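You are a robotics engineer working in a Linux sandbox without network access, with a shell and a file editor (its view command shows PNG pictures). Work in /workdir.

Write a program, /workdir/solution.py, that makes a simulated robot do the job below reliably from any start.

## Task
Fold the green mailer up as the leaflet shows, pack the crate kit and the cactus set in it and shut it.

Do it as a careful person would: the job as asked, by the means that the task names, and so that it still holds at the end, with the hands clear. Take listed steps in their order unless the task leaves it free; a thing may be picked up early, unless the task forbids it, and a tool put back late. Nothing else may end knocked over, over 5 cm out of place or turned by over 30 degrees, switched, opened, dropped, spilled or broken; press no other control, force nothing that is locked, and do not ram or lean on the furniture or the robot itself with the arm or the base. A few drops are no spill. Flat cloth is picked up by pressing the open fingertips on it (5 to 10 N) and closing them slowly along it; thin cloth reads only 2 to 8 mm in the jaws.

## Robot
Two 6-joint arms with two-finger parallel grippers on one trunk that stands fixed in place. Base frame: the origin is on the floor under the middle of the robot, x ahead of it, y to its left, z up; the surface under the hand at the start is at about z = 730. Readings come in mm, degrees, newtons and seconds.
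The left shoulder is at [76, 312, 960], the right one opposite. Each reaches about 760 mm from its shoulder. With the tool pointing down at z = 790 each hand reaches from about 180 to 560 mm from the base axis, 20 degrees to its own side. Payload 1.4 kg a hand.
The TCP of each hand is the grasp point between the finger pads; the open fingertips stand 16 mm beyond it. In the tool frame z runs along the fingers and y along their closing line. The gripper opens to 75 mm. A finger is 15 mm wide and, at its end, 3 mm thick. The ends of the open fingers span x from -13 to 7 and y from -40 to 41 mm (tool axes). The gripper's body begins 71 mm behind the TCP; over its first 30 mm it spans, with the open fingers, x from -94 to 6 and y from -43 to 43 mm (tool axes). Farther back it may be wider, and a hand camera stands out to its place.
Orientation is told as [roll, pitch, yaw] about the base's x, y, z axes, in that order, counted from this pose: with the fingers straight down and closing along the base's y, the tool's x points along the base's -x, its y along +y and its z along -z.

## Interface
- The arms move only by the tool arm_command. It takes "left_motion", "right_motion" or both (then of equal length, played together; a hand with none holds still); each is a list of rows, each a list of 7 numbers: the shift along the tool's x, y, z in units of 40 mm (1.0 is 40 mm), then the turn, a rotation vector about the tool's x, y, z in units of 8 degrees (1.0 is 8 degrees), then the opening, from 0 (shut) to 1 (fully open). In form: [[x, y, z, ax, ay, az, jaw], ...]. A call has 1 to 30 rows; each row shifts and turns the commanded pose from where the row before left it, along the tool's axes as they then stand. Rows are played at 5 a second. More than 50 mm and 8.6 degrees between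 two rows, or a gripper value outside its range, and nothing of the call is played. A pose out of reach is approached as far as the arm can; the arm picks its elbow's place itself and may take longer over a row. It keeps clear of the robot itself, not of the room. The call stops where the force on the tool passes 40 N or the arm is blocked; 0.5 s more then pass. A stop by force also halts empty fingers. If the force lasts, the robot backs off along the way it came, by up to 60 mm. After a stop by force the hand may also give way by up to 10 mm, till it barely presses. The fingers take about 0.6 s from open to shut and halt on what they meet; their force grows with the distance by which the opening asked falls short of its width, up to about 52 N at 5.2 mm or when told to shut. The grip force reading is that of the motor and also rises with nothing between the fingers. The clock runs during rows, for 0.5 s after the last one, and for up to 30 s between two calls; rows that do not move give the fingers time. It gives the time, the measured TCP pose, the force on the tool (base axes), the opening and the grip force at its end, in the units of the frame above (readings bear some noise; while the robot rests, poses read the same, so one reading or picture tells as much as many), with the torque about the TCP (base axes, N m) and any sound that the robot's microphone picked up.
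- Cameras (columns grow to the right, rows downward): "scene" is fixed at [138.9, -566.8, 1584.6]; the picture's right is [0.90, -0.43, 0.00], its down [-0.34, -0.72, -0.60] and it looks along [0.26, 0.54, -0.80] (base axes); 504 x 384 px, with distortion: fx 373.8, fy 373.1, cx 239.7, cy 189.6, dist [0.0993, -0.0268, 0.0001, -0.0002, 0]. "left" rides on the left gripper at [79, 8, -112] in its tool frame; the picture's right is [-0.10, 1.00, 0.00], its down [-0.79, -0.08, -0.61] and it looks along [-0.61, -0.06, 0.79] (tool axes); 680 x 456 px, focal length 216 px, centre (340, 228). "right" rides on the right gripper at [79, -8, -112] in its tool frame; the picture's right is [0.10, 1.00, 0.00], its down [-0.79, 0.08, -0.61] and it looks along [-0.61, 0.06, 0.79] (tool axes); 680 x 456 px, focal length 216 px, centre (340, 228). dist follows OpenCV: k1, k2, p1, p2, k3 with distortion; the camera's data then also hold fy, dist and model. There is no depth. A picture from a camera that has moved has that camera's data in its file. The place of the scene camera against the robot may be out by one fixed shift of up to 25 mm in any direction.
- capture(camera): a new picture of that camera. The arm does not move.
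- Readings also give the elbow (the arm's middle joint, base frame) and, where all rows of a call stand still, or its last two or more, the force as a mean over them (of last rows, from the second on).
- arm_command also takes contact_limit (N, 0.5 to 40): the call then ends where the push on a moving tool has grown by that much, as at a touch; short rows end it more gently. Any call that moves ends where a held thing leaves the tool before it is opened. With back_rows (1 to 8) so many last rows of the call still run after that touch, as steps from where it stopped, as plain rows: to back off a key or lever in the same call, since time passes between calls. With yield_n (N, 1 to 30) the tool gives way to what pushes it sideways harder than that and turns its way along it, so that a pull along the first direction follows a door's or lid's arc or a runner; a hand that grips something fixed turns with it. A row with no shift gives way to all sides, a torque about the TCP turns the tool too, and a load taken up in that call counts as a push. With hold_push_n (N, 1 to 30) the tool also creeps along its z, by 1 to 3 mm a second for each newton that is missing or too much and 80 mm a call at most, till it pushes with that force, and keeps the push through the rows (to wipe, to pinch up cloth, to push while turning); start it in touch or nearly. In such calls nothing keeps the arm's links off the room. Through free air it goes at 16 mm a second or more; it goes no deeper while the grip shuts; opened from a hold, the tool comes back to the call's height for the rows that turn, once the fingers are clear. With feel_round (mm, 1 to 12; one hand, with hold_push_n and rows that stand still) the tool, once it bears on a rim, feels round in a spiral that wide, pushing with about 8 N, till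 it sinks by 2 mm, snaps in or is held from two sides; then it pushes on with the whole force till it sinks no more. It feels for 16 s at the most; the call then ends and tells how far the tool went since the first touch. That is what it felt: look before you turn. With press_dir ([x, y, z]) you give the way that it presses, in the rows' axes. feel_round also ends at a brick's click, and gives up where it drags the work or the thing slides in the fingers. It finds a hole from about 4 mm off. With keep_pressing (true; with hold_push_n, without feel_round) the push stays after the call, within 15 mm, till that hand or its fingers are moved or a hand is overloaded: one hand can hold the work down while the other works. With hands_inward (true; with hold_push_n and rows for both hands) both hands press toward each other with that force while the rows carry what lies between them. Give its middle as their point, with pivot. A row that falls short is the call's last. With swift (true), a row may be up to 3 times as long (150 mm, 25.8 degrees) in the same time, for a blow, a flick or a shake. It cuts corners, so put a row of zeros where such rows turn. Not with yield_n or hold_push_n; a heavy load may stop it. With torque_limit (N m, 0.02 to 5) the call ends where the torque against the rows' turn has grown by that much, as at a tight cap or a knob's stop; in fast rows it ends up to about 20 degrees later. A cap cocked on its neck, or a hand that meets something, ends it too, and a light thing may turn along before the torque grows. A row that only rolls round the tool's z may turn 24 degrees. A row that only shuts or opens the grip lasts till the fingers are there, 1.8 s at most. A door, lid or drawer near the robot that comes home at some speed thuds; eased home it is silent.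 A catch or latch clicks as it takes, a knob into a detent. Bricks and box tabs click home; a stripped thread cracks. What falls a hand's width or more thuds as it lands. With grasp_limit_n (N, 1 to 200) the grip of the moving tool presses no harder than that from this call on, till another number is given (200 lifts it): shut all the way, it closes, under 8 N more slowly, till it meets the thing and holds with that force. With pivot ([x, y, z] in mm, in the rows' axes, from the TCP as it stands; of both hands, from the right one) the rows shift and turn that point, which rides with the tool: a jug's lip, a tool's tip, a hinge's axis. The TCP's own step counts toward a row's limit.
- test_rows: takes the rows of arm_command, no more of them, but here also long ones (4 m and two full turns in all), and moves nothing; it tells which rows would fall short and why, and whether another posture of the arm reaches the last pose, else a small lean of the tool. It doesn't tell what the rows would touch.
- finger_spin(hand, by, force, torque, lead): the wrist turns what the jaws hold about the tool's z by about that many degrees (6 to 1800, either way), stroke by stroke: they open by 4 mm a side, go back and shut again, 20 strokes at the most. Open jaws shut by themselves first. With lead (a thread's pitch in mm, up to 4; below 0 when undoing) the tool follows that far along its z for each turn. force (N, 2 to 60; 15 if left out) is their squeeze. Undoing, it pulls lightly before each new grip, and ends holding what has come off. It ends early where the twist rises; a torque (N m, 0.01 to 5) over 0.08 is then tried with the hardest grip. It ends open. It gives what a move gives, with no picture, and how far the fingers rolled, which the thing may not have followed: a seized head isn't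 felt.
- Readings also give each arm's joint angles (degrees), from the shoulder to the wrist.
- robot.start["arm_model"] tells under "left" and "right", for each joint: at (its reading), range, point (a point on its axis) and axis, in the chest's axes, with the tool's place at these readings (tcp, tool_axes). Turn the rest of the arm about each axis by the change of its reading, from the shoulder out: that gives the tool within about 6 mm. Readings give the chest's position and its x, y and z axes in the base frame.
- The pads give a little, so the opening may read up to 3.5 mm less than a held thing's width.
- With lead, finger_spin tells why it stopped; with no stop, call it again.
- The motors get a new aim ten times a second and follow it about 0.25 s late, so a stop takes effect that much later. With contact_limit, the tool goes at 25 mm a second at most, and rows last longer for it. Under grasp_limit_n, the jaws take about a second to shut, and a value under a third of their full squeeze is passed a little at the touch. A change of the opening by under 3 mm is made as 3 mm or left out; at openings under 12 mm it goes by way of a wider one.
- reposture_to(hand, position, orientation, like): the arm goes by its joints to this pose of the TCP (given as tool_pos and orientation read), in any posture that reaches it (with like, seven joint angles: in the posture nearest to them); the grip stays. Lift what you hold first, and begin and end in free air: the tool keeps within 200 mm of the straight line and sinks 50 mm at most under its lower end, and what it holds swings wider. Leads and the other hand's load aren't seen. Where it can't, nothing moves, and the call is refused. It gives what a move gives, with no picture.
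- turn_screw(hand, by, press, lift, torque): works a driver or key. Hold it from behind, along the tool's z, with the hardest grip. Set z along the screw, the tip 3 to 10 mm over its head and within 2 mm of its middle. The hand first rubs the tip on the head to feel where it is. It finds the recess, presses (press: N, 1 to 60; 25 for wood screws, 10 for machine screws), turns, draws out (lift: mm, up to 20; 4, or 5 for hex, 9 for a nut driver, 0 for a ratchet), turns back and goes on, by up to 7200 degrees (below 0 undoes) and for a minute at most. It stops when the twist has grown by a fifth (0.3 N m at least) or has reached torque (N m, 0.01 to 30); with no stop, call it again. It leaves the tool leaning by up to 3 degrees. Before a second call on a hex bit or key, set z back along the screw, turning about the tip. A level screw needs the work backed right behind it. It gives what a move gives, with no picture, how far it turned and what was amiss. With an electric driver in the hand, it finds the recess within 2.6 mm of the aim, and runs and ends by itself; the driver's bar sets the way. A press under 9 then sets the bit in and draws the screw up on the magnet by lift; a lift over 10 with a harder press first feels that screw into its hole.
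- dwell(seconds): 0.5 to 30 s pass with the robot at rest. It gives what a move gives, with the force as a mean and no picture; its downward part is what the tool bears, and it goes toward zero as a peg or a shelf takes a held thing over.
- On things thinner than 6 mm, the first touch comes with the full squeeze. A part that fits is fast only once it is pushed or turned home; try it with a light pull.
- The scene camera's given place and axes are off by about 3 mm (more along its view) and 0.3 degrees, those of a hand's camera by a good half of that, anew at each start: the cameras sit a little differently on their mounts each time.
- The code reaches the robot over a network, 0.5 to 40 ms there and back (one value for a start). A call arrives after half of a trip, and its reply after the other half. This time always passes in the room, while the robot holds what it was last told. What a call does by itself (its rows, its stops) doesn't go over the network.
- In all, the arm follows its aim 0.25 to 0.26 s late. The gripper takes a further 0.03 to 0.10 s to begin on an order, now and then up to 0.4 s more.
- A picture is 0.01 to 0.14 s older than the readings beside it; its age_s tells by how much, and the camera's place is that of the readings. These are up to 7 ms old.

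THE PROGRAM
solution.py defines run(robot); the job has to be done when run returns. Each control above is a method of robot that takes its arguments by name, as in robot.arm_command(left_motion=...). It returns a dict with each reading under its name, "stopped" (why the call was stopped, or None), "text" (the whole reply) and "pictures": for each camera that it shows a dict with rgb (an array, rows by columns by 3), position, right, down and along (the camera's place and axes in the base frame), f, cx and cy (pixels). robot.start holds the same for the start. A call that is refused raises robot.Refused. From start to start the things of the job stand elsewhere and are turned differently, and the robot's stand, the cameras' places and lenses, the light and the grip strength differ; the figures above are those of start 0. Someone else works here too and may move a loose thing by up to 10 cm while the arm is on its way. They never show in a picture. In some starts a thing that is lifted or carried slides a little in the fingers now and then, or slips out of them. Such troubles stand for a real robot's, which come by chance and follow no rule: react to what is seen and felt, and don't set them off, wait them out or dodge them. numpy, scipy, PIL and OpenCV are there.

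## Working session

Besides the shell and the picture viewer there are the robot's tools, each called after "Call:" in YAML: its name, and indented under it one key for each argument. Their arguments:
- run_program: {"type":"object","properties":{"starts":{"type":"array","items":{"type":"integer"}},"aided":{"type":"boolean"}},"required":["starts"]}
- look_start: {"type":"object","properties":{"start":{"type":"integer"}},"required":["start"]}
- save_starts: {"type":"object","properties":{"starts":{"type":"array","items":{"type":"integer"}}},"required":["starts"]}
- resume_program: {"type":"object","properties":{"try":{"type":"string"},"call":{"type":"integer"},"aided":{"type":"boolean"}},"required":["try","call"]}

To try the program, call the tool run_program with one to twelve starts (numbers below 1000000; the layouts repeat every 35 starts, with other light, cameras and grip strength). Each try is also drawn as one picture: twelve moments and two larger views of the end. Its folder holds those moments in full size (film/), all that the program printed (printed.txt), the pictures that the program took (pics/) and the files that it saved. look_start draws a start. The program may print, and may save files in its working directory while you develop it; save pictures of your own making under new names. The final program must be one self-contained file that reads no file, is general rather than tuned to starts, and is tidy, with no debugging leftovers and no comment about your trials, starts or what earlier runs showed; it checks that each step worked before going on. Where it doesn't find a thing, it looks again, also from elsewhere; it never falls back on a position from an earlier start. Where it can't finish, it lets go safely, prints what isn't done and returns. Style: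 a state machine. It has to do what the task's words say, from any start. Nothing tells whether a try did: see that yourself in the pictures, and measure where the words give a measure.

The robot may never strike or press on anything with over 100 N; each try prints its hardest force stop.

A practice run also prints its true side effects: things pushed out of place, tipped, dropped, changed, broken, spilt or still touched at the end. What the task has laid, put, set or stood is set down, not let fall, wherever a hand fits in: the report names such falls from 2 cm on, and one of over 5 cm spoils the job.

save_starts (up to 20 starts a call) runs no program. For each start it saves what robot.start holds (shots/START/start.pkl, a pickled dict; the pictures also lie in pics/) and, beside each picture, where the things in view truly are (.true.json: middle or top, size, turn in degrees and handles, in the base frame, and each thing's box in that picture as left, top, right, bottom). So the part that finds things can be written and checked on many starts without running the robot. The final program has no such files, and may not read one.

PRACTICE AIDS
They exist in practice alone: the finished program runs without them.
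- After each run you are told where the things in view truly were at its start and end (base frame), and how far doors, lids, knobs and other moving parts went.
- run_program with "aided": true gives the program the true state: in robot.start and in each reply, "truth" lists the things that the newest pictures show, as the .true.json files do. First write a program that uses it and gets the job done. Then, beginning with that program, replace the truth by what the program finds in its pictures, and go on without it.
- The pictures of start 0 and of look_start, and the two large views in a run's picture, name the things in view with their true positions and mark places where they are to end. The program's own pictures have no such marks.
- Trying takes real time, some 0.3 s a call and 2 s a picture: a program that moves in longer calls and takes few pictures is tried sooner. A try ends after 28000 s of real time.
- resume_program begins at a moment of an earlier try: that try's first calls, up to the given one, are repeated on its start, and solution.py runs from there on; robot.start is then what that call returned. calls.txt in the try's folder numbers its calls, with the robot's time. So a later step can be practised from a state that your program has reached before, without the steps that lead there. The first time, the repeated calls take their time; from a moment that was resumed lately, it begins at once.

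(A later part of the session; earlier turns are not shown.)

```bash
cd /workdir && cat src/x3.py && wc -l src/*.py solution.py && tail -60 solution.py
```

```text
@guard
def run(robot):
    j=new(robot);n=int(os.getcwd().split('start')[-1].split('/')[0]);plan=FORCE.get(n,'')
    log('FORCE',plan)
    if 'L' in plan:
        def once(hand):
            del j.lock_tab
            def pinch(w, roll, gap, **how): return hand.to(vec(75, -3, w), lean(33, roll), gap, finger=-1, shut=True, **how)
            hand.go(hand.to(vec(53, -3, 18), lean(33, -7), 37, NO_PUSH, finger=-1, speed=4))
            hand.go(pinch(20, -7, 15, rows=8), pinch(20, 0, 10, rows=4), grasp_limit_n=25);rep("shut", hand, finger=-1)
            hand.go(hand.to(push=NO_PUSH, rows=2), hand.to(gap=30, rows=3), hand.to(vec(80, -25, 85), lean(33, 10), 36, speed=12), free=True);rep("left", hand)
            return False
    for number,state in enumerate(j.states()):
        save("s%d"%number,j,state.name)
        if number==10 and 'L' in plan: j.lock_tab=once
        if number==17 and 'S' in plan: j.shift_to(j.home+vec(26,24,5))
        if number==18 and 'H' in plan:
            real=j.right.follow
            def stop(*a):
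                del j.right.follow;real(*a);rep('36',j.right,finger=-1);raise Trouble('forced')
            j.right.follow=stop
        if j.pass_through(state):
            log("GAVE UP",state.name)
            if number in (1,13,14): continue
            return
    save("end",j,"END")
FORCE={221:'',223:'S',229:'L',240:'H',241:'',242:'L',219:'S',212:'H',224:'',216:'LH',244:'',232:''}
   405 src/a_core.py
    99 src/b_view.py
   262 src/c_model.py
    99 src/c_pack.py
    57 src/d_cal.py
    98 src/dev.py
    37 src/dry_dev.py
   143 src/e_hand.py
   121 src/f_job.py
   129 src/g_1.py
   115 src/g_2.py
    62 src/g_3.py
   115 src/g_4.py
   178 src/g_5.py
   136 src/g_6.py
   116 src/g_7.py
     3 src/x.py
    33 src/x1.py
    17 src/x2.py
    27 src/x3.py
  2162 solution.py
  4414 total
        log(spy.n,*a,b.place,' '.join(f'{v[0]}~{b.angle[v[1]]:.0f}' for v in SHORT.values() if v[1] in ranges or v in fr and abs(b.angle[v[1]]-t[v[1]])>4),'::',spy.angles())
    else: log(spy.n,*a)
def rep(tag,*hs,finger=0):
    if DRY: return
    f=lambda x:'('+','.join(f'{v:.0f}' for v in x)+')'
    log(JOB.rig.robot.n,tag,*[f"{h.side[0]}:{f(h.where(finger))} e{f(h.flip*(h.box.R.T@(h.arm.pose()[0]-h.arm.aim()[0])))} F{f(h.flip*(h.box.R.T@h.arm.force))} g{h.arm.gap:.0f}" for h in hs],'::',JOB.rig.robot.angles())
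def mishap_note(e):
    import traceback
    if DRY: raise e
    log('MISHAP',str(e)[:150],[x.name for x in traceback.extract_tb(e.__traceback__)[1:] if x.name not in('go','move','send','plan')][-3:])
def cheat(job):
    if not DRY: job.box.angle.update(job.rig.robot.now())
def guard(f):
    def run(robot):
        try: f(robot)
        except Exception as e:
            if DRY: raise
            import traceback;log('EXC',repr(e)[:200],[f'{x.name}:{x.line[:50]}' for x in traceback.extract_tb(e.__traceback__)[1:] if x.name not in('go','move','send')][-3:])
    return run
def drift(job,tag=''):
    rig=job.rig;Q={s:[] for s in HANDS};A=rig.arm
    for sg in (1,-1):
        rig.send({s:[A[s].row_to(A[s].q_aim+sg*d) for d in (1.2,2.5,2.5,1.2,0,0)] for s in HANDS})
        for s in HANDS: Q[s].append(A[s].q.copy());A[s].way[:]=-sg
    f=lambda x:' '.join(f'{v:.2f}' for v in x)
    log('drift',tag,*[f"{s[0]}: {f(np.mean(Q[s],0)-A[s].q_aim)} half {f((Q[s][0]-Q[s][1])/2)}" for s in HANDS])
def auto(robot,*paths):
    """loads the checkpoint that fits the resumed moment"""
    reg();best=[]
    for p in paths:
        j,n=pickle.load(open('/workdir/runs/'+p,'rb'));r=j.rig.reply;s=robot.start
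        best.append((sum(np.abs(np.array(r[k+'_joint angles'])-s[k+'_joint angles']).sum() for k in HANDS)*10+abs(r['t']-s['t'])*.2,p))
    p=min(best)[1];log('LOAD',p,min(best)[0]);return load(p,robot)
@guard
def run(robot):
    j=new(robot);n=int(os.getcwd().split('start')[-1].split('/')[0]);plan=FORCE.get(n,'')
    log('FORCE',plan)
    if 'L' in plan:
        def once(hand):
            del j.lock_tab
            def pinch(w, roll, gap, **how): return hand.to(vec(75, -3, w), lean(33, roll), gap, finger=-1, shut=True, **how)
            hand.go(hand.to(vec(53, -3, 18), lean(33, -7), 37, NO_PUSH, finger=-1, speed=4))
            hand.go(pinch(20, -7, 15, rows=8), pinch(20, 0, 10, rows=4), grasp_limit_n=25);rep("shut", hand, finger=-1)
            hand.go(hand.to(push=NO_PUSH, rows=2), hand.to(gap=30, rows=3), hand.to(vec(80, -25, 85), lean(33, 10), 36, speed=12), free=True);rep("left", hand)
            return False
    for number,state in enumerate(j.states()):
        save("s%d"%number,j,state.name)
        if number==10 and 'L' in plan: j.lock_tab=once
        if number==17 and 'S' in plan: j.shift_to(j.home+vec(26,24,5))
        if number==18 and 'H' in plan:
            real=j.right.follow
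            def stop(*a):
                del j.right.follow;real(*a);rep('36',j.right,finger=-1);raise Trouble('forced')
            j.right.follow=stop
        if j.pass_through(state):
            log("GAVE UP",state.name)
            if number in (1,13,14): continue
            return
    save("end",j,"END")
FORCE={221:'',223:'S',229:'L',240:'H',241:'',242:'L',219:'S',212:'H',224:'',216:'LH',244:'',232:''}
```

Call:
run_program:
  starts: [221,223,229,240,241,242,219,212,224,216,244,232]
  aided: true

```text
start 221: the program ran to its end; ended at 1172 s after 552 calls; force stops 0; side effects: none; picture: runs/084_start221/film.png
truly, at the start (base frame, mm): green mailer middle [293.0, 33.0, 731.0], turned -122.0 degrees; crate kit middle [509.0, 171.0, 738.0], turned 69.0 degrees; green mailer inside top [297.0, 31.0, 733.0], turned -122.0 degrees; cactus set middle [426.0, -194.0, 738.0], turned 145.0 degrees; stair tread middle [318.0, -570.0, 772.0], turned -180.0 degrees; stair tread middle [221.0, -570.0, 772.0], turned -180.0 degrees; newel post middle [420.0, -542.0, 769.0], turned 180.0 degrees; pole sleeve middle [470.0, -542.0, 763.0], turned 180.0 degrees; stair tread middle [318.0, -662.0, 772.0], turned -180.0 degrees; stair tread middle [221.0, -662.0, 772.0], turned -180.0 degrees; glazed roof panel middle [68.0, -560.0, 738.0], turned 180.0 degrees; green mailer left front ear middle [281.0, 158.0, 731.0], turned to -0.0 degrees (shut 90.0, open 0.0); green mailer left inner wall middle [385.0, 183.0, 731.0], turned to -0.0 degrees (shut 90.0, open 0.0); tiled stair base middle [470.0, -675.0, 839.0], turned 180.0 degrees; green mailer left wall top middle [369.0, 156.0, 731.0], turned to -0.0 degrees (shut 90.0, open 0.0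); green mailer left outer wall middle [352.0, 129.0, 731.0], turned to -0.0 degrees (shut 90.0, open 0.0)
truly, at the end (base frame, mm): green mailer middle [340.0, 6.0, 732.0], turned -92.0 degrees; crate kit middle [417.0, 201.0, 738.0], turned 91.0 degrees; green mailer inside top [344.0, 6.0, 733.0], turned -92.0 degrees; cactus set middle [532.0, -183.0, 738.0], turned 148.0 degrees; stair tread middle [318.0, -570.0, 772.0], turned -180.0 degrees; stair tread middle [221.0, -570.0, 772.0], turned -180.0 degrees; newel post middle [420.0, -542.0, 769.0], turned 180.0 degrees; green mailer left inner wall middle [347.0, 182.0, 732.0], turned to 0.1 degrees (shut 90.0, open 0.0); green mailer right inner wall middle [334.0, -170.0, 732.0], turned to 0.0 degrees (shut 90.0, open 0.0); green mailer left wall top middle [346.0, 151.0, 732.0], turned to 0.1 degrees (shut 90.0, open 0.0); green mailer right wall top middle [335.0, -139.0, 732.0], turned to 0.0 degrees (shut 90.0, open 0.0); green mailer left outer wall middle [344.0, 118.0, 732.0], turned to 0.4 degrees (shut 90.0, open 0.0); green mailer left front ear middle [268.0, 109.0, 732.0], turned to 0.0 degrees (shut 90.0, open 0.0); stair tread middle [318.0, -662.0, 772.0], turned -180.0 degrees; stair tread middle [221.0, -662.0, 772.0], turned -180.0 degrees; green mailer right outer wall middle [336.0, -107.0, 732.0], turned to 0.2 degrees (shut 90.0, open 0.0)
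truly, parts that move: green mailer left front ear turns from 90 (shut) to 0 (open) degrees: -0 at the start, -0 to -0 on the way, 0 at the end; green mailer left inner wall turns from 90 (shut) to 0 (open) degrees: -0 at the start, -0 to 0.1 on the way, 0.1 at the end; green mailer left wall top turns from 90 (shut) to 0 (open) degrees: -0 at the start, -0 to 0.4 on the way, 0.1 at the end; green mailer left outer wall turns from 90 (shut) to 0 (open) degrees: -0 at the start, -0 to 0.4 on the way, 0.4 at the end; green mailer right inner wall turns from 90 (shut) to 0 (open) degrees: -0 at the start, -0 to -0 on the way, 0 at the end; green mailer right lid wing turns from 90 (shut) to 0 (open) degrees: 0 at the start, 0 to 0.1 on the way, 0.1 at the end; green mailer left back ear turns from 90 (shut) to 0 (open) degrees: 0 at the start, 0 to 0.5 on the way, 0.5 at the end; green mailer front wall turns from 90 (shut) to 0 (open) degrees: 0 at the start, 0 to 0.2 on the way, 0.2 at the end

start 223: the program ran to its end; ended at 1068 s after 513 calls; force stops 0; side effects: none; picture: runs/084_start223/film.png
truly, at the start (base frame, mm): green mailer middle [400.0, -78.0, 731.0], turned 134.0 degrees; crate kit middle [519.0, 83.0, 738.0], turned -59.0 degrees; green mailer inside top [397.0, -81.0, 733.0], turned 134.0 degrees; cactus set middle [518.0, -307.0, 738.0], turned 137.0 degrees; stair tread middle [318.0, -670.0, 772.0], turned -180.0 degrees; stair tread middle [221.0, -670.0, 772.0], turned -180.0 degrees; newel post middle [420.0, -642.0, 769.0], turned 180.0 degrees; pole sleeve middle [470.0, -642.0, 763.0], turned 180.0 degrees; stair tread middle [318.0, -762.0, 772.0], turned -180.0 degrees; stair tread middle [221.0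, -762.0, 772.0], turned -180.0 degrees; glazed roof panel middle [68.0, -660.0, 738.0], turned 180.0 degrees; tiled stair base middle [470.0, -775.0, 839.0], turned 180.0 degrees; green mailer left lid wing middle [354.0, -252.0, 731.0], turned to 0.0 degrees (shut 90.0, open 0.0); green mailer tuck flap middle [237.0, -235.0, 731.0], turned to -0.0 degrees (shut 90.0, open 0.0); stair tread middle [618.0, -664.0, 772.0], turned 0.0 degrees; green mailer lid middle [289.0, -185.0, 731.0], turned to -0.0 degrees (shut 90.0, open 0.0)
truly, at the end (base frame, mm): green mailer middle [416.0, 10.0, 731.0], turned -88.0 degrees; crate kit middle [531.0, 195.0, 738.0], turned -47.0 degrees; green mailer inside top [420.0, 10.0, 733.0], turned -88.0 degrees; cactus set middle [523.0, -312.0, 738.0], turned 130.0 degrees; green mailer left inner wall middle [410.0, 186.0, 732.0], turned to 0.7 degrees (shut 90.0, open 0.0); green mailer right wall top middle [420.0, -110.0, 780.0], turned to 40.7 degrees (shut 90.0, open 0.0); green mailer left wall top middle [411.0, 155.0, 732.0], turned to 0.6 degrees (shut 90.0, open 0.0); newel post middle [420.0, -642.0, 769.0], turned 180.0 degrees; green mailer right inner wall middle [419.0, -82.0, 791.0], turned to 71.7 degrees (shut 90.0, open 0.0); stair tread middle [318.0, -670.0, 772.0], turned -180.0 degrees; stair tread middle [221.0, -670.0, 772.0], turned -180.0 degrees; green mailer right outer wall middle [419.0, -92.0, 754.0], turned to 51.0 degrees (shut 90.0, open 0.0); green mailer left outer wall middle [412.0, 122.0, 732.0], turned to 0.2 degrees (shut 90.0, open 0.0); green mailer left front ear middle [383.0, 90.0, 761.0], turned to 87.8 degrees (shut 90.0, open 0.0); green mailer right front ear middle [388.0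, -72.0, 761.0], turned to 87.2 degrees (shut 90.0, open 0.0); pole sleeve middle [470.0, -642.0, 763.0], turned 180.0 degrees
truly, parts that move: green mailer left lid wing turns from 90 (shut) to 0 (open) degrees: 0 at the start, -2 to 0.4 on the way, -0.9 at the end; green mailer tuck flap turns from 90 (shut) to 0 (open) degrees: -0 at the start, -1 to 1.1 on the way, 0.3 at the end; green mailer lid turns from 90 (shut) to 0 (open) degrees: -0 at the start, -1.8 to 12.7 on the way, 0.5 at the end; green mailer left back ear turns from 90 (shut) to 0 (open) degrees: 0 at the start, -7.1 to 150.7 on the way, 89.1 at the end; green mailer back wall turns from 90 (shut) to 0 (open) degrees: -0 at the start, -0.5 to 140 on the way, 77.4 at the end; green mailer right lid wing turns from 90 (shut) to 0 (open) degrees: 0 at the start, 0 to 18.1 on the way, 3.5 at the end; green mailer left outer wall turns from 90 (shut) to 0 (open) degrees: -0 at the start, -0 to 2.9 on the way, 0.2 at the end; green mailer left wall top turns from 90 (shut) to 0 (open) degrees: -0 at the start, -0.1 to 2.6 on the way, 0.6 at the end

start 229: the program ran to its end; ended at 925 s after 465 calls; force stops 0; side effects: none; picture: runs/084_start229/film.png
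truly, at the start (base frame, mm): green mailer middle [299.0, -12.0, 731.0], turned -99.0 degrees; crate kit middle [488.0, 153.0, 738.0], turned -3.0 degrees; green mailer inside top [303.0, -13.0, 733.0], turned -99.0 degrees; cactus set middle [467.0, -278.0, 738.0], turned 51.0 degrees; newel post middle [420.0, -642.0, 769.0], turned 180.0 degrees; stair tread middle [318.0, -670.0, 772.0], turned -180.0 degrees; stair tread middle [221.0, -670.0, 772.0], turned -180.0 degrees; pole sleeve middle [470.0, -642.0, 763.0], turned 180.0 degrees; stair tread middle [318.0, -762.0, 772.0], turned -180.0 degrees; stair tread middle [221.0, -762.0, 772.0], turned -180.0 degrees; tiled stair base middle [470.0, -775.0, 839.0], turned 180.0 degrees; stair tread middle [618.0, -664.0, 772.0], turned 0.0 degrees; green mailer left inner wall middle [328.0, 162.0, 731.0], turned to -0.0 degrees (shut 90.0, open 0.0); green mailer right inner wall middle [270.0, -186.0, 731.0], turned to -0.0 degrees (shut 90.0, open 0.0); stair landing middle [618.0, -769.0, 772.0], turned 0.0 degrees; green mailer left wall top middle [323.0, 131.0, 731.0], turned to -0.0 degrees (shut 90.0, open 0.0)
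truly, at the end (base frame, mm): green mailer middle [423.0, 19.0, 731.0], turned -88.0 degrees; crate kit middle [526.0, 185.0, 738.0], turned -59.0 degrees; green mailer inside top [427.0, 19.0, 733.0], turned -88.0 degrees; cactus set middle [467.0, -278.0, 738.0], turned 51.0 degrees; green mailer left inner wall middle [417.0, 195.0, 732.0], turned to 0.7 degrees (shut 90.0, open 0.0); green mailer left wall top middle [418.0, 164.0, 732.0], turned to 0.6 degrees (shut 90.0, open 0.0); newel post middle [420.0, -642.0, 769.0], turned 180.0 degrees; green mailer right wall top middle [426.0, -100.0, 781.0], turned to 42.9 degrees (shut 90.0, open 0.0); stair tread middle [318.0, -670.0, 772.0], turned -180.0 degrees; stair tread middle [221.0, -670.0, 772.0], turned -180.0 degrees; green mailer left front ear middle [389.0, 99.0, 761.0], turned to 88.0 degrees (shut 90.0, open 0.0); green mailer left outer wall middle [419.0, 132.0, 732.0], turned to 0.2 degrees (shut 90.0, open 0.0); green mailer right inner wall middle [425.0, -72.0, 791.0], turned to 71.1 degrees (shut 90.0, open 0.0); green mailer left lid wing middle [486.0, 114.0, 835.0], turned to -0.9 degrees (shut 90.0, open 0.0); green mailer right outer wall middle [426.0, -82.0, 754.0], turned to 51.7 degrees (shut 90.0, open 0.0); pole sleeve middle [470.0, -642.0, 763.0], turned 180.0 degrees
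truly, parts that move: green mailer left inner wall turns from 90 (shut) to 0 (open) degrees: -0 at the start, -0 to 1.3 on the way, 0.7 at the end; green mailer right inner wall turns from 90 (shut) to 0 (open) degrees: -0 at the start, -0 to 119.9 on the way, 71.1 at the end; green mailer left wall top turns from 90 (shut) to 0 (open) degrees: -0 at the start, -0 to 3.8 on the way, 0.6 at the end; green mailer right wall top turns from 90 (shut) to 0 (open) degrees: -0 at the start, -0.2 to 79.1 on the way, 42.9 at the end; green mailer right outer wall turns from 90 (shut) to 0 (open) degrees: -0 at the start, -2.9 to 90.4 on the way, 51.7 at the end; green mailer right back ear turns from 90 (shut) to 0 (open) degrees: 0 at the start, -1.3 to 161.2 on the way, 96.5 at the end; green mailer left front ear turns from 90 (shut) to 0 (open) degrees: -0 at the start, -11 to 148 on the way, 88 at the end; green mailer left outer wall turns from 90 (shut) to 0 (open) degrees: -0 at the start, -0 to 3 on the way, 0.2 at the end

start 240: the program ran to its end; ended at 1039 s after 504 calls; force stops 0; side effects: none; picture: runs/084_start240/film.png
truly, at the start (base frame, mm): green mailer middle [325.0, 86.0, 731.0], turned -118.0 degrees; crate kit middle [525.0, 231.0, 738.0], turned -117.0 degrees; green mailer inside top [328.0, 84.0, 733.0], turned -118.0 degrees; cactus set middle [413.0, -152.0, 738.0], turned 164.0 degrees; newel post middle [420.0, -542.0, 769.0], turned 180.0 degrees; pole sleeve middle [470.0, -542.0, 763.0], turned 180.0 degrees; stair tread middle [318.0, -570.0, 772.0], turned -180.0 degrees; green mailer left front ear middle [305.0, 210.0, 731.0], turned to -0.0 degrees (shut 90.0, open 0.0); green mailer left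 wall top middle [393.0, 213.0, 731.0], turned to -0.0 degrees (shut 90.0, open 0.0); green mailer left inner wall middle [408.0, 241.0, 731.0], turned to -0.0 degrees (shut 90.0, open 0.0); green mailer left outer wall middle [378.0, 185.0, 731.0], turned to -0.0 degrees (shut 90.0, open 0.0); stair tread middle [221.0, -570.0, 772.0], turned -180.0 degrees; stair tread middle [318.0, -662.0, 772.0], turned -180.0 degrees; green mailer front wall middle [257.0, 122.0, 731.0], turned to 0.0 degrees (shut 90.0, open 0.0); green mailer left back ear middle [439.0, 139.0, 731.0], turned to 0.0 degrees (shut 90.0, open 0.0); tiled stair base middle [470.0, -675.0, 839.0], turned 180.0 degrees
truly, at the end (base frame, mm): green mailer middle [418.0, 3.0, 731.0], turned -89.0 degrees; crate kit middle [527.0, 230.0, 738.0], turned -115.0 degrees; green mailer inside top [422.0, 3.0, 733.0], turned -89.0 degrees; cactus set middle [530.0, -175.0, 738.0], turned 148.0 degrees; stair tread middle [318.0, -570.0, 772.0], turned -180.0 degrees; stair tread middle [221.0, -570.0, 772.0], turned -180.0 degrees; newel post middle [420.0, -542.0, 769.0], turned 180.0 degrees; pole sleeve middle [470.0, -542.0, 763.0], turned 180.0 degrees; green mailer left inner wall middle [413.0, 180.0, 732.0], turned to 0.6 degrees (shut 90.0, open 0.0); green mailer left wall top middle [414.0, 148.0, 732.0], turned to 0.6 degrees (shut 90.0, open 0.0); green mailer right wall top middle [421.0, -116.0, 781.0], turned to 34.1 degrees (shut 90.0, open 0.0); stair tread middle [318.0, -662.0, 772.0], turned -180.0 degrees; stair tread middle [221.0, -662.0, 772.0], turned -180.0 degrees; green mailer right inner wall middle [420.0, -90.0, 794.0], turned to 72.6 degrees (shut 90.0, open 0.0);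 green mailer left front ear middle [384.0, 84.0, 762.0], turned to 86.7 degrees (shut 90.0, open 0.0); green mailer left outer wall middle [415.0, 116.0, 732.0], turned to 0.0 degrees (shut 90.0, open 0.0)
truly, parts that move: green mailer left front ear turns from 90 (shut) to 0 (open) degrees: -0 at the start, -8.2 to 146.1 on the way, 86.7 at the end; green mailer left wall top turns from 90 (shut) to 0 (open) degrees: -0 at the start, -0 to 3.6 on the way, 0.6 at the end; green mailer left inner wall turns from 90 (shut) to 0 (open) degrees: -0 at the start, -0 to 2.6 on the way, 0.6 at the end; green mailer left outer wall turns from 90 (shut) to 0 (open) degrees: -0 at the start, -0 to 3 on the way, 0 at the end; green mailer front wall turns from 90 (shut) to 0 (open) degrees: 0 at the start, 0 to 138.7 on the way, 81.9 at the end; green mailer left back ear turns from 90 (shut) to 0 (open) degrees: 0 at the start, -5.9 to 172 on the way, 102.8 at the end; green mailer right inner wall turns from 90 (shut) to 0 (open) degrees: -0 at the start, -0.4 to 121.8 on the way, 72.6 at the end; green mailer back wall turns from 90 (shut) to 0 (open) degrees: -0 at the start, -0.3 to 138.8 on the way, 73.3 at the end

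start 241: the program ran to its end; ended at 1033 s after 506 calls; force stops 1, the hardest at 40 N; side effects: none; picture: runs/084_start241/film.png
truly, at the start (base frame, mm): green mailer middle [473.0, 62.0, 731.0], turned -75.0 degrees; crate kit middle [626.0, 297.0, 738.0], turned 90.0 degrees; green mailer inside top [477.0, 63.0, 733.0], turned -75.0 degrees; cactus set middle [695.0, -102.0, 738.0], turned 46.0 degrees; stair tread middle [371.0, -520.0, 772.0], turned -180.0 degrees; stair tread middle [468.0, -520.0, 772.0], turned -180.0 degrees; stair tread middle [371.0, -612.0, 772.0], turned -180.0 degrees; glazed roof panel middle [218.0, -510.0, 738.0], turned 180.0 degrees; stair tread middle [468.0, -612.0, 772.0], turned -180.0 degrees; newel post middle [570.0, -492.0, 769.0], turned 180.0 degrees; pole sleeve middle [620.0, -492.0, 763.0], turned 180.0 degrees; tiled stair base middle [620.0, -625.0, 839.0], turned 180.0 degrees; green mailer left inner wall middle [427.0, 233.0, 731.0], turned to -0.0 degrees (shut 90.0, open 0.0); green mailer left wall top middle [436.0, 202.0, 731.0], turned to -0.0 degrees (shut 90.0, open 0.0)
truly, at the end (base frame, mm): green mailer middle [407.0, 5.0, 731.0], turned -88.0 degrees; crate kit middle [626.0, 297.0, 738.0], turned 90.0 degrees; green mailer inside top [411.0, 5.0, 733.0], turned -88.0 degrees; cactus set middle [695.0, -102.0, 738.0], turned 46.0 degrees; glazed roof panel middle [218.0, -510.0, 738.0], turned 180.0 degrees; stair tread middle [371.0, -520.0, 772.0], turned -180.0 degrees; stair tread middle [468.0, -520.0, 772.0], turned -180.0 degrees; stair tread middle [371.0, -612.0, 772.0], turned -180.0 degrees; green mailer left inner wall middle [401.0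, 181.0, 732.0], turned to 0.6 degrees (shut 90.0, open 0.0); green mailer right wall top middle [411.0, -115.0, 780.0], turned to 39.4 degrees (shut 90.0, open 0.0); green mailer left wall top middle [402.0, 149.0, 732.0], turned to 0.5 degrees (shut 90.0, open 0.0); green mailer right inner wall middle [410.0, -88.0, 792.0], turned to 71.8 degrees (shut 90.0, open 0.0); stair tread middle [468.0, -612.0, 772.0], turned -180.0 degrees; green mailer left outer wall middle [403.0, 117.0, 732.0], turned to 0.2 degrees (shut 90.0, open 0.0); green mailer left front ear middle [373.0, 85.0, 762.0], turned to 85.7 degrees (shut 90.0, open 0.0); green mailer right outer wall middle [411.0, -97.0, 754.0], turned to 51.1 degrees (shut 90.0, open 0.0)
truly, parts that move: green mailer left inner wall turns from 90 (shut) to 0 (open) degrees: -0 at the start, -0 to 2.8 on the way, 0.6 at the end; green mailer left wall top turns from 90 (shut) to 0 (open) degrees: -0 at the start, -0 to 4.1 on the way, 0.5 at the end; green mailer left front ear turns from 90 (shut) to 0 (open) degrees: -0 at the start, -7.6 to 144.5 on the way, 85.7 at the end; green mailer left outer wall turns from 90 (shut) to 0 (open) degrees: -0 at the start, -0 to 3.1 on the way, 0.2 at the end; green mailer left back ear turns from 90 (shut) to 0 (open) degrees: 0 at the start, -5.7 to 155.3 on the way, 92.3 at the end; green mailer back wall turns from 90 (shut) to 0 (open) degrees: -0 at the start, -0.4 to 139 on the way, 78.5 at the end; green mailer left lid wing turns from 90 (shut) to 0 (open) degrees: 0 at the start, -4.2 to 0.5 on the way, -0.9 at the end; green mailer front wall turns from 90 (shut) to 0 (open) degrees: 0 at the start, 0 to 138.4 on the way, 82.3 at the end

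start 242: the program ran to its end; ended at 887 s after 441 calls; force stops 0; side effects: none; picture: runs/084_start242/film.png
truly, at the start (base frame, mm): green mailer middle [409.0, -1.0, 731.0], turned -105.0 degrees; crate kit middle [604.0, 239.0, 738.0], turned -54.0 degrees; green mailer inside top [412.0, -2.0, 733.0], turned -105.0 degrees; cactus set middle [657.0, -204.0, 738.0], turned -27.0 degrees; green mailer right front ear middle [310.0, -80.0, 731.0], turned to -0.0 degrees (shut 90.0, open 0.0); green mailer right inner wall middle [364.0, -172.0, 731.0], turned to -0.0 degrees (shut 90.0, open 0.0); green mailer right wall top middle [372.0, -141.0, 731.0], turned to -0.0 degrees (shut 90.0, open 0.0); green mailer right outer wall middle [380.0, -110.0, 731.0], turned to -0.0 degrees (shut 90.0, open 0.0); green mailer right back ear middle [457.0, -118.0, 731.0], turned to 0.0 degrees (shut 90.0, open 0.0); green mailer front wall middle [334.0, 18.0, 731.0], turned to 0.0 degrees (shut 90.0, open 0.0); green mailer back wall middle [484.0, -20.0, 731.0], turned to -0.0 degrees (shut 90.0, open 0.0); green mailer right lid wing middle [534.0, -129.0, 731.0], turned to 0.0 degrees (shut 90.0, open 0.0); green mailer left front ear middle [360.0, 116.0, 731.0], turned to -0.0 degrees (shut 90.0, open 0.0); green mailer lid middle [557.0, -39.0, 731.0], turned to -0.0 degrees (shut 90.0, open 0.0); green mailer left outer wall middle [437.0, 108.0, 731.0], turned to -0.0 degrees (shut 90.0, open 0.0); green mailer left back ear middle [507.0, 78.0, 731.0], turned to 0.0 degrees (shut 90.0, open 0.0)
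truly, at the end (base frame, mm): green mailer middle [397.0, 0.0, 731.0], turned -89.0 degrees; green mailer inside top [401.0, 0.0, 733.0], turned -89.0 degrees; stair tread middle [321.0, -570.0, 772.0], turned -180.0 degrees; glazed roof panel middle [168.0, -560.0, 738.0], turned 180.0 degrees; stair tread middle [418.0, -570.0, 772.0], turned -180.0 degrees; green mailer left inner wall middle [394.0, 177.0, 733.0], turned to 0.7 degrees (shut 90.0, open 0.0); green mailer left wall top middle [395.0, 145.0, 732.0], turned to 0.6 degrees (shut 90.0, open 0.0); green mailer right wall top middle [398.0, -120.0, 780.0], turned to 39.7 degrees (shut 90.0, open 0.0); stair tread middle [321.0, -662.0, 772.0], turned -180.0 degrees; newel post middle [520.0, -542.0, 769.0], turned 180.0 degrees; green mailer right inner wall middle [398.0, -93.0, 792.0], turned to 71.5 degrees (shut 90.0, open 0.0); green mailer left outer wall middle [395.0, 113.0, 732.0], turned to 0.2 degrees (shut 90.0, open 0.0); green mailer left front ear middle [365.0, 80.0, 761.0], turned to 88.8 degrees (shut 90.0, open 0.0); green mailer right outer wall middle [398.0, -102.0, 754.0], turned to 50.5 degrees (shut 90.0, open 0.0); green mailer right front ear middle [367.0, -81.0, 761.0], turned to 86.7 degrees (shut 90.0, open 0.0); green mailer left lid wing middle [465.0, 94.0, 834.0], turned to -0.9 degrees (shut 90.0, open 0.0)
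truly, parts that move: green mailer right front ear turns from 90 (shut) to 0 (open) degrees: -0 at the start, -10.6 to 145.5 on the way, 86.7 at the end; green mailer right inner wall turns from 90 (shut) to 0 (open) degrees: -0 at the start, -0 to 120.2 on the way, 71.5 at the end; green mailer right wall top turns from 90 (shut) to 0 (open) degrees: -0 at the start, -0 to 74.6 on the way, 39.7 at the end; green mailer right outer wall turns from 90 (shut) to 0 (open) degrees: -0 at the start, -2.2 to 90.4 on the way, 50.5 at the end; green mailer right back ear turns from 90 (shut) to 0 (open) degrees: 0 at the start, -1.3 to 166.1 on the way, 99.4 at the end; green mailer front wall turns from 90 (shut) to 0 (open) degrees: 0 at the start, 0 to 139.8 on the way, 83.4 at the end; green mailer back wall turns from 90 (shut) to 0 (open) degrees: -0 at the start, -0.5 to 138.9 on the way, 78.4 at the end; green mailer right lid wing turns from 90 (shut) to 0 (open) degrees: 0 at the start, 0 to 16.7 on the way, 2.5 at the end

start 219: the program ran to its end; ended at 1016 s after 498 calls; force stops 0; side effects: none; picture: runs/084_start219/film.png
truly, at the start (base frame, mm): green mailer middle [449.0, -135.0, 731.0], turned -58.0 degrees; crate kit middle [593.0, 117.0, 738.0], turned -174.0 degrees; green mailer inside top [453.0, -132.0, 733.0], turned -58.0 degrees; cactus set middle [641.0, -234.0, 738.0], turned -157.0 degrees; green mailer front wall middle [384.0, -175.0, 731.0], turned to 0.0 degrees (shut 90.0, open 0.0); green mailer right front ear middle [438.0, -260.0, 731.0], turned to -0.0 degrees (shut 90.0, open 0.0); green mailer left front ear middle [332.0, -89.0, 731.0], turned to -0.0 degrees (shut 90.0, open 0.0); green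 mailer right outer wall middle [509.0, -230.0, 731.0], turned to -0.0 degrees (shut 90.0, open 0.0); green mailer right wall top middle [526.0, -258.0, 731.0], turned to -0.0 degrees (shut 90.0, open 0.0); green mailer left outer wall middle [390.0, -39.0, 731.0], turned to -0.0 degrees (shut 90.0, open 0.0); green mailer right inner wall middle [542.0, -285.0, 731.0], turned to -0.0 degrees (shut 90.0, open 0.0); green mailer left wall top middle [373.0, -11.0, 731.0], turned to -0.0 degrees (shut 90.0, open 0.0); green mailer back wall middle [515.0, -94.0, 731.0], turned to -0.0 degrees (shut 90.0, open 0.0); green mailer right back ear middle [567.0, -180.0, 731.0], turned to 0.0 degrees (shut 90.0, open 0.0); green mailer left inner wall middle [357.0, 15.0, 731.0], turned to -0.0 degrees (shut 90.0, open 0.0); green mailer left back ear middle [461.0, -9.0, 731.0], turned to 0.0 degrees (shut 90.0, open 0.0)
truly, at the end (base frame, mm): green mailer middle [436.0, 9.0, 731.0], turned -88.0 degrees; crate kit middle [580.0, 161.0, 738.0], turned -165.0 degrees; green mailer inside top [440.0, 9.0, 733.0], turned -88.0 degrees; cactus set middle [641.0, -234.0, 738.0], turned -157.0 degrees; green mailer left inner wall middle [429.0, 185.0, 732.0], turned to 0.6 degrees (shut 90.0, open 0.0); green mailer left wall top middle [430.0, 153.0, 732.0], turned to 0.6 degrees (shut 90.0, open 0.0); green mailer right wall top middle [440.0, -110.0, 781.0], turned to 38.4 degrees (shut 90.0, open 0.0); stair tread middle [321.0, -670.0, 772.0], turned -180.0 degrees; green mailer right inner wall middle [439.0, -83.0, 792.0], turned to 72.4 degrees (shut 90.0, open 0.0); glazed roof panel middle [168.0, -660.0, 738.0], turned 180.0 degrees; green mailer left outer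 wall middle [432.0, 121.0, 732.0], turned to 0.1 degrees (shut 90.0, open 0.0); green mailer left front ear middle [402.0, 88.0, 761.0], turned to 88.1 degrees (shut 90.0, open 0.0); stair tread middle [418.0, -670.0, 772.0], turned -180.0 degrees; green mailer right outer wall middle [440.0, -93.0, 755.0], turned to 52.0 degrees (shut 90.0, open 0.0); green mailer right front ear middle [408.0, -74.0, 761.0], turned to 85.2 degrees (shut 90.0, open 0.0); green mailer left lid wing middle [502.0, 104.0, 834.0], turned to -0.9 degrees (shut 90.0, open 0.0)
truly, parts that move: green mailer front wall turns from 90 (shut) to 0 (open) degrees: 0 at the start, 0 to 141.2 on the way, 84 at the end; green mailer right front ear turns from 90 (shut) to 0 (open) degrees: -0 at the start, -14 to 143.1 on the way, 85.2 at the end; green mailer left front ear turns from 90 (shut) to 0 (open) degrees: -0 at the start, -14 to 148.5 on the way, 88.1 at the end; green mailer right outer wall turns from 90 (shut) to 0 (open) degrees: -0 at the start, -4.8 to 90.4 on the way, 52 at the end; green mailer right wall top turns from 90 (shut) to 0 (open) degrees: -0 at the start, -0.3 to 70 on the way, 38.4 at the end; green mailer left outer wall turns from 90 (shut) to 0 (open) degrees: -0 at the start, -0 to 3.1 on the way, 0.1 at the end; green mailer right inner wall turns from 90 (shut) to 0 (open) degrees: -0 at the start, -0.4 to 121.4 on the way, 72.4 at the end; green mailer left wall top turns from 90 (shut) to 0 (open) degrees: -0 at the start, -0 to 3.9 on the way, 0.6 at the end

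start 212: the program ran to its end; ended at 941 s after 466 calls; force stops 0; side effects: none; picture: runs/084_start212/film.png
truly, at the start (base frame, mm): green mailer middle [443.0, 26.0, 731.0], turned -115.0 degrees; crate kit middle [622.0, 243.0, 738.0], turned 77.0 degrees; green mailer inside top [446.0, 24.0, 733.0], turned -115.0 degrees; cactus set middle [684.0, -174.0, 738.0], turned -35.0 degrees; glazed roof panel middle [218.0, -560.0, 738.0], turned 180.0 degrees; stair tread middle [371.0, -570.0, 772.0], turned -180.0 degrees; stair tread middle [468.0, -570.0, 772.0], turned -180.0 degrees; stair tread middle [371.0, -662.0, 772.0], turned -180.0 degrees; stair tread middle [468.0, -662.0, 772.0], turned -180.0 degrees; newel post middle [570.0, -542.0, 769.0], turned 180.0 degrees; green mailer right inner wall middle [367.0, -133.0, 731.0], turned to -0.0 degrees (shut 90.0, open 0.0); pole sleeve middle [620.0, -542.0, 763.0], turned 180.0 degrees; green mailer right wall top middle [381.0, -105.0, 731.0], turned to -0.0 degrees (shut 90.0, open 0.0)
truly, at the end (base frame, mm): green mailer middle [410.0, 3.0, 731.0], turned -90.0 degrees; crate kit middle [622.0, 243.0, 738.0], turned 77.0 degrees; green mailer inside top [414.0, 3.0, 733.0], turned -90.0 degrees; cactus set middle [684.0, -174.0, 738.0], turned -35.0 degrees; glazed roof panel middle [218.0, -560.0, 738.0], turned 180.0 degrees; stair tread middle [371.0, -570.0, 772.0], turned -180.0 degrees; green mailer left inner wall middle [411.0, 180.0, 733.0], turned to 0.6 degrees (shut 90.0, open 0.0); stair tread middle [468.0, -570.0, 772.0], turned -180.0 degrees; green mailer right wall top middle [410.0, -117.0, 780.0], turned to 36.3 degrees (shut 90.0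, open 0.0); green mailer left wall top middle [411.0, 148.0, 732.0], turned to 0.5 degrees (shut 90.0, open 0.0); green mailer right inner wall middle [410.0, -91.0, 793.0], turned to 71.8 degrees (shut 90.0, open 0.0); stair tread middle [371.0, -662.0, 772.0], turned -180.0 degrees; green mailer right outer wall middle [410.0, -98.0, 754.0], turned to 50.3 degrees (shut 90.0, open 0.0); green mailer left front ear middle [380.0, 85.0, 761.0], turned to 84.8 degrees (shut 90.0, open 0.0); green mailer left outer wall middle [411.0, 116.0, 732.0], turned to 0.4 degrees (shut 90.0, open 0.0); green mailer right front ear middle [379.0, -77.0, 761.0], turned to 88.4 degrees (shut 90.0, open 0.0)
truly, parts that move: green mailer right inner wall turns from 90 (shut) to 0 (open) degrees: -0 at the start, -0 to 121.4 on the way, 71.8 at the end; green mailer right wall top turns from 90 (shut) to 0 (open) degrees: -0 at the start, -0 to 67.4 on the way, 36.3 at the end; green mailer left front ear turns from 90 (shut) to 0 (open) degrees: -0 at the start, -9.9 to 143 on the way, 84.8 at the end; green mailer left inner wall turns from 90 (shut) to 0 (open) degrees: -0 at the start, -0 to 2.6 on the way, 0.6 at the end; green mailer left wall top turns from 90 (shut) to 0 (open) degrees: -0 at the start, -0 to 4.2 on the way, 0.5 at the end; green mailer right outer wall turns from 90 (shut) to 0 (open) degrees: -0 at the start, -0.5 to 90.5 on the way, 50.3 at the end; green mailer left outer wall turns from 90 (shut) to 0 (open) degrees: -0 at the start, -0 to 3 on the way, 0.4 at the end; green mailer front wall turns from 90 (shut) to 0 (open) degrees: 0 at the start, 0 to 139.5 on the way, 83.1 at the end

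start 224: the program ran to its end; ended at 1220 s after 559 calls; force stops 0; side effects: none; picture: runs/084_start224/film.png
truly, at the start (base frame, mm): green mailer middle [493.0, -40.0, 731.0], turned 68.0 degrees; crate kit middle [666.0, 205.0, 738.0], turned -74.0 degrees; green mailer inside top [489.0, -39.0, 733.0], turned 68.0 degrees; cactus set middle [659.0, -141.0, 738.0], turned 91.0 degrees; green mailer right lid wing middle [387.0, 104.0, 731.0], turned to 0.0 degrees (shut 90.0, open 0.0); green mailer tuck flap middle [284.0, 46.0, 731.0], turned to -0.0 degrees (shut 90.0, open 0.0); green mailer left lid wing middle [316.0, -67.0, 731.0], turned to 0.0 degrees (shut 90.0, open 0.0); green mailer right back ear middle [461.0, 82.0, 731.0], turned to 0.0 degrees (shut 90.0, open 0.0); green mailer left back ear middle [384.0, -104.0, 731.0], turned to 0.0 degrees (shut 90.0, open 0.0); green mailer lid middle [351.0, 18.0, 731.0], turned to -0.0 degrees (shut 90.0, open 0.0); green mailer left wall top middle [438.0, -174.0, 731.0], turned to -0.0 degrees (shut 90.0, open 0.0); green mailer left inner wall middle [426.0, -203.0, 731.0], turned to -0.0 degrees (shut 90.0, open 0.0); green mailer left outer wall middle [450.0, -144.0, 731.0], turned to -0.0 degrees (shut 90.0, open 0.0); green mailer back wall middle [421.0, -10.0, 731.0], turned to -0.0 degrees (shut 90.0, open 0.0); green mailer right wall top middle [548.0, 94.0, 731.0], turned to -0.0 degrees (shut 90.0, open 0.0); green mailer right inner wall middle [560.0, 123.0, 731.0], turned to -0.0 degrees (shut 90.0, open 0.0)
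truly, at the end (base frame, mm): green mailer middle [397.0, 16.0, 731.0], turned -82.0 degrees; crate kit middle [666.0, 205.0, 738.0], turned -74.0 degrees; green mailer inside top [401.0, 17.0, 733.0], turned -82.0 degrees; cactus set middle [659.0, -141.0, 738.0], turned 91.0 degrees; green mailer left inner wall middle [372.0, 191.0, 732.0], turned to 0.6 degrees (shut 90.0, open 0.0); glazed roof panel middle [218.0, -610.0, 738.0], turned 180.0 degrees; stair tread middle [371.0, -620.0, 772.0], turned -180.0 degrees; green mailer left wall top middle [377.0, 160.0, 732.0], turned to 0.6 degrees (shut 90.0, open 0.0); green mailer right wall top middle [413.0, -102.0, 781.0], turned to 34.2 degrees (shut 90.0, open 0.0); green mailer left outer wall middle [381.0, 128.0, 732.0], turned to 0.2 degrees (shut 90.0, open 0.0); green mailer left front ear middle [354.0, 93.0, 761.0], turned to 84.3 degrees (shut 90.0, open 0.0); green mailer left lid wing middle [454.0, 118.0, 834.0], turned to -0.8 degrees (shut 90.0, open 0.0); green mailer right inner wall middle [409.0, -76.0, 794.0], turned to 72.3 degrees (shut 90.0, open 0.0); green mailer right front ear middle [377.0, -68.0, 761.0], turned to 88.1 degrees (shut 90.0, open 0.0); green mailer right outer wall middle [410.0, -84.0, 754.0], turned to 51.7 degrees (shut 90.0, open 0.0); stair tread middle [468.0, -620.0, 772.0], turned -180.0 degrees
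truly, parts that move: green mailer right lid wing turns from 90 (shut) to 0 (open) degrees: 0 at the start, 0 to 17.5 on the way, 3.3 at the end; green mailer tuck flap turns from 90 (shut) to 0 (open) degrees: -0 at the start, -0.8 to 0.7 on the way, 0.3 at the end; green mailer left lid wing turns from 90 (shut) to 0 (open) degrees: 0 at the start, -2.7 to 0.2 on the way, -0.8 at the end; green mailer right back ear turns from 90 (shut) to 0 (open) degrees: 0 at the start, -1.3 to 154.6 on the way, 91.2 at the end; green mailer left back ear turns from 90 (shut) to 0 (open) degrees: 0 at the start, -6.3 to 154 on the way, 91.5 at the end; green mailer lid turns from 90 (shut) to 0 (open) degrees: -0 at the start, -2 to 11.7 on the way, 0.7 at the end; green mailer left wall top turns from 90 (shut) to 0 (open) degrees: -0 at the start, -3 to 3.4 on the way, 0.6 at the end; green mailer left inner wall turns from 90 (shut) to 0 (open) degrees: -0 at the start, -3.2 to 2 on the way, 0.6 at the end

start 216: the program ran to its end; ended at 926 s after 452 calls; force stops 0; side effects: none; picture: runs/084_start216/film.png
truly, at the start (base frame, mm): green mailer middle [443.0, -99.0, 731.0], turned -96.0 degrees; crate kit middle [440.0, 183.0, 738.0], turned -35.0 degrees; green mailer inside top [447.0, -99.0, 733.0], turned -96.0 degrees; cactus set middle [578.0, -343.0, 738.0], turned -81.0 degrees; glazed roof panel middle [168.0, -660.0, 738.0], turned 180.0 degrees; stair tread middle [321.0, -670.0, 772.0], turned -180.0 degrees; stair tread middle [418.0, -670.0, 772.0], turned -180.0 degrees; stair tread middle [321.0, -762.0, 772.0], turned -180.0 degrees; newel post middle [520.0, -642.0, 769.0], turned 180.0 degrees; green mailer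 right inner wall middle [424.0, -274.0, 731.0], turned to -0.0 degrees (shut 90.0, open 0.0); stair tread middle [418.0, -762.0, 772.0], turned -180.0 degrees; green mailer right wall top middle [428.0, -243.0, 731.0], turned to -0.0 degrees (shut 90.0, open 0.0); green mailer right front ear middle [357.0, -191.0, 731.0], turned to -0.0 degrees (shut 90.0, open 0.0); pole sleeve middle [570.0, -642.0, 763.0], turned 180.0 degrees; green mailer right outer wall middle [431.0, -211.0, 731.0], turned to -0.0 degrees (shut 90.0, open 0.0)
truly, at the end (base frame, mm): green mailer middle [414.0, -7.0, 731.0], turned -90.0 degrees; crate kit middle [531.0, 172.0, 738.0], turned -61.0 degrees; green mailer inside top [418.0, -7.0, 733.0], turned -90.0 degrees; cactus set middle [578.0, -343.0, 738.0], turned -81.0 degrees; green mailer left inner wall middle [414.0, 169.0, 732.0], turned to 0.1 degrees (shut 90.0, open 0.0); green mailer right wall top middle [414.0, -126.0, 781.0], turned to 41.1 degrees (shut 90.0, open 0.0); green mailer left wall top middle [414.0, 138.0, 732.0], turned to 0.2 degrees (shut 90.0, open 0.0); stair tread middle [321.0, -670.0, 772.0], turned -180.0 degrees; green mailer right inner wall middle [414.0, -99.0, 791.0], turned to 71.5 degrees (shut 90.0, open 0.0); glazed roof panel middle [168.0, -660.0, 738.0], turned 180.0 degrees; green mailer right outer wall middle [414.0, -109.0, 754.0], turned to 51.9 degrees (shut 90.0, open 0.0); green mailer right front ear middle [383.0, -88.0, 761.0], turned to 88.4 degrees (shut 90.0, open 0.0); green mailer left front ear middle [383.0, 75.0, 761.0], turned to 84.5 degrees (shut 90.0, open 0.0); green mailer left outer wall middle [414.0, 105.0, 732.0], turned to 0.2 degrees (shut 90.0, open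 0.0); green mailer right lid wing middle [480.0, -100.0, 835.0], turned to 2.3 degrees (shut 90.0, open 0.0); green mailer left lid wing middle [481.0, 86.0, 835.0], turned to -0.6 degrees (shut 90.0, open 0.0)
truly, parts that move: green mailer right inner wall turns from 90 (shut) to 0 (open) degrees: -0 at the start, -0 to 120.2 on the way, 71.5 at the end; green mailer right wall top turns from 90 (shut) to 0 (open) degrees: -0 at the start, -0 to 76.3 on the way, 41.1 at the end; green mailer right front ear turns from 90 (shut) to 0 (open) degrees: -0 at the start, -12.7 to 148.3 on the way, 88.4 at the end; green mailer right outer wall turns from 90 (shut) to 0 (open) degrees: -0 at the start, -0 to 90.4 on the way, 51.9 at the end; green mailer right back ear turns from 90 (shut) to 0 (open) degrees: 0 at the start, -1.3 to 160 on the way, 95.3 at the end; green mailer front wall turns from 90 (shut) to 0 (open) degrees: 0 at the start, 0 to 140.9 on the way, 83.7 at the end; green mailer right lid wing turns from 90 (shut) to 0 (open) degrees: 0 at the start, 0 to 17.7 on the way, 2.3 at the end; green mailer left inner wall turns from 90 (shut) to 0 (open) degrees: -0 at the start, -0 to 0.3 on the way, 0.1 at the end

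start 244: the program ran to its end; ended at 1172 s after 627 calls; force stops 0; side effects: none; picture: runs/084_start244/film.png
truly, at the start (base frame, mm): green mailer middle [372.0, 53.0, 731.0], turned -61.0 degrees; crate kit middle [451.0, 270.0, 738.0], turned -177.0 degrees; green mailer inside top [376.0, 55.0, 733.0], turned -61.0 degrees; cactus set middle [582.0, -120.0, 738.0], turned -104.0 degrees; green mailer left lid wing middle [460.0, 209.0, 731.0], turned to 0.0 degrees (shut 90.0, open 0.0); green mailer left back ear middle [389.0, 178.0, 731.0], turned to 0.0 degrees (shut 90.0, open 0.0); newel post middle [470.0, -592.0, 769.0], turned 180.0 degrees; stair tread middle [368.0, -620.0, 772.0], turned -180.0 degrees; green mailer left inner wall middle [286.0, 206.0, 731.0], turned to -0.0 degrees (shut 90.0, open 0.0); green mailer left wall top middle [301.0, 179.0, 731.0], turned to -0.0 degrees (shut 90.0, open 0.0); green mailer left outer wall middle [317.0, 151.0, 731.0], turned to 0.0 degrees (shut 90.0, open 0.0); stair tread middle [271.0, -620.0, 772.0], turned -180.0 degrees; green mailer lid middle [506.0, 128.0, 731.0], turned to -0.0 degrees (shut 90.0, open 0.0); green mailer back wall middle [440.0, 91.0, 731.0], turned to -0.0 degrees (shut 90.0, open 0.0); green mailer tuck flap middle [569.0, 163.0, 731.0], turned to -0.0 degrees (shut 90.0, open 0.0); green mailer left front ear middle [256.0, 103.0, 731.0], turned to -0.0 degrees (shut 90.0, open 0.0)
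truly, at the end (base frame, mm): green mailer middle [427.0, 4.0, 731.0], turned -89.0 degrees; crate kit middle [451.0, 270.0, 738.0], turned -177.0 degrees; green mailer inside top [431.0, 4.0, 733.0], turned -89.0 degrees; cactus set middle [583.0, -122.0, 738.0], turned -106.0 degrees; stair tread middle [271.0, -620.0, 772.0], turned -180.0 degrees; stair tread middle [368.0, -620.0, 772.0], turned -180.0 degrees; green mailer left inner wall middle [425.0, 181.0, 733.0], turned to 0.6 degrees (shut 90.0, open 0.0); newel post middle [470.0, -592.0, 769.0], turned 180.0 degrees; green mailer right wall top middle [428.0, -116.0, 780.0], turned to 41.8 degrees (shut 90.0, open 0.0); green mailer left wall top middle [425.0, 149.0, 732.0], turned to 0.6 degrees (shut 90.0, open 0.0); glazed roof panel middle [118.0, -610.0, 738.0], turned 180.0 degrees; green mailer right inner wall middle [428.0, -88.0, 791.0], turned to 71.4 degrees (shut 90.0, open 0.0); pole sleeve middle [520.0, -592.0, 763.0], turned 180.0 degrees; green mailer left front ear middle [395.0, 85.0, 761.0], turned to 85.8 degrees (shut 90.0, open 0.0); green mailer left outer wall middle [425.0, 117.0, 732.0], turned to 0.2 degrees (shut 90.0, open 0.0); green mailer right outer wall middle [428.0, -97.0, 754.0], turned to 50.8 degrees (shut 90.0, open 0.0)
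truly, parts that move: green mailer left lid wing turns from 90 (shut) to 0 (open) degrees: 0 at the start, -5.1 to 0.1 on the way, -0.7 at the end; green mailer left back ear turns from 90 (shut) to 0 (open) degrees: 0 at the start, -8.3 to 165.6 on the way, 98.7 at the end; green mailer left inner wall turns from 90 (shut) to 0 (open) degrees: -0 at the start, -0 to 1.2 on the way, 0.6 at the end; green mailer left wall top turns from 90 (shut) to 0 (open) degrees: -0 at the start, -0 to 2.7 on the way, 0.6 at the end; green mailer left outer wall turns from 90 (shut) to 0 (open) degrees: 0 at the start, 0 to 2.9 on the way, 0.2 at the end; green mailer lid turns from 90 (shut) to 0 (open) degrees: -0 at the start, -3.7 to 14.1 on the way, 0.9 at the end; green mailer back wall turns from 90 (shut) to 0 (open) degrees: -0 at the start, -1.4 to 140.4 on the way, 79 at the end; green mailer tuck flap turns from 90 (shut) to 0 (open) degrees: -0 at the start, -1 to 1.1 on the way, 0.4 at the end

start 232: the program ran to its end; ended at 994 s after 484 calls; force stops 0; side effects: none; picture: runs/084_start232/film.png
truly, at the start (base frame, mm): green mailer middle [345.0, -1.0, 731.0], turned -64.0 degrees; crate kit middle [581.0, 203.0, 738.0], turned -126.0 degrees; green mailer inside top [348.0, 1.0, 733.0], turned -64.0 degrees; cactus set middle [460.0, -235.0, 738.0], turned -122.0 degrees; stair tread middle [271.0, -620.0, 772.0], turned -180.0 degrees; stair tread middle [368.0, -620.0, 772.0], turned -180.0 degrees; glazed roof panel middle [118.0, -610.0, 738.0], turned 180.0 degrees; stair tread middle [271.0, -712.0, 772.0], turned -180.0 degrees; stair tread middle [368.0, -712.0, 772.0], turned -180.0 degrees; pole sleeve middle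 [520.0, -592.0, 763.0], turned 180.0 degrees; green mailer left inner wall middle [268.0, 158.0, 731.0], turned to -0.0 degrees (shut 90.0, open 0.0); green mailer left wall top middle [281.0, 129.0, 731.0], turned to -0.0 degrees (shut 90.0, open 0.0); green mailer left back ear middle [369.0, 123.0, 731.0], turned to 0.0 degrees (shut 90.0, open 0.0); green mailer left lid wing middle [442.0, 150.0, 731.0], turned to 0.0 degrees (shut 90.0, open 0.0); green mailer left outer wall middle [296.0, 100.0, 731.0], turned to -0.0 degrees (shut 90.0, open 0.0); tiled stair base middle [520.0, -725.0, 839.0], turned 180.0 degrees
truly, at the end (base frame, mm): green mailer middle [413.0, -11.0, 731.0], turned -90.0 degrees; crate kit middle [581.0, 203.0, 738.0], turned -126.0 degrees; green mailer inside top [417.0, -11.0, 733.0], turned -90.0 degrees; cactus set middle [518.0, -228.0, 738.0], turned -32.0 degrees; stair tread middle [271.0, -620.0, 772.0], turned -180.0 degrees; green mailer left inner wall middle [413.0, 165.0, 732.0], turned to 0.6 degrees (shut 90.0, open 0.0); stair tread middle [368.0, -620.0, 772.0], turned -180.0 degrees; glazed roof panel middle [118.0, -610.0, 738.0], turned 180.0 degrees; green mailer left wall top middle [413.0, 134.0, 732.0], turned to 0.6 degrees (shut 90.0, open 0.0); newel post middle [470.0, -592.0, 769.0], turned 180.0 degrees; green mailer right wall top middle [414.0, -130.0, 781.0], turned to 38.5 degrees (shut 90.0, open 0.0); green mailer right inner wall middle [414.0, -103.0, 792.0], turned to 72.2 degrees (shut 90.0, open 0.0); green mailer left outer wall middle [413.0, 102.0, 732.0], turned to 0.1 degrees (shut 90.0, open 0.0); green mailer left front ear middle [382.0, 70.0, 761.0], turned to 86.2 degrees (shut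 90.0, open 0.0); green mailer right outer wall middle [414.0, -112.0, 755.0], turned to 51.9 degrees (shut 90.0, open 0.0); green mailer right front ear middle [383.0, -93.0, 761.0], turned to 85.5 degrees (shut 90.0, open 0.0)
truly, parts that move: green mailer left inner wall turns from 90 (shut) to 0 (open) degrees: -0 at the start, -0 to 1.4 on the way, 0.6 at the end; green mailer left wall top turns from 90 (shut) to 0 (open) degrees: -0 at the start, -0 to 3 on the way, 0.6 at the end; green mailer left back ear turns from 90 (shut) to 0 (open) degrees: 0 at the start, -5.7 to 155.5 on the way, 92.2 at the end; green mailer left lid wing turns from 90 (shut) to 0 (open) degrees: 0 at the start, -2.5 to 0.4 on the way, -0.9 at the end; green mailer left outer wall turns from 90 (shut) to 0 (open) degrees: -0 at the start, -0 to 3.1 on the way, 0.1 at the end; green mailer right front ear turns from 90 (shut) to 0 (open) degrees: -0 at the start, -9.9 to 143.5 on the way, 85.5 at the end; green mailer right inner wall turns from 90 (shut) to 0 (open) degrees: -0 at the start, -0.4 to 121.3 on the way, 72.2 at the end; green mailer right wall top turns from 90 (shut) to 0 (open) degrees: -0 at the start, -0.3 to 70.1 on the way, 38.5 at the end
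```

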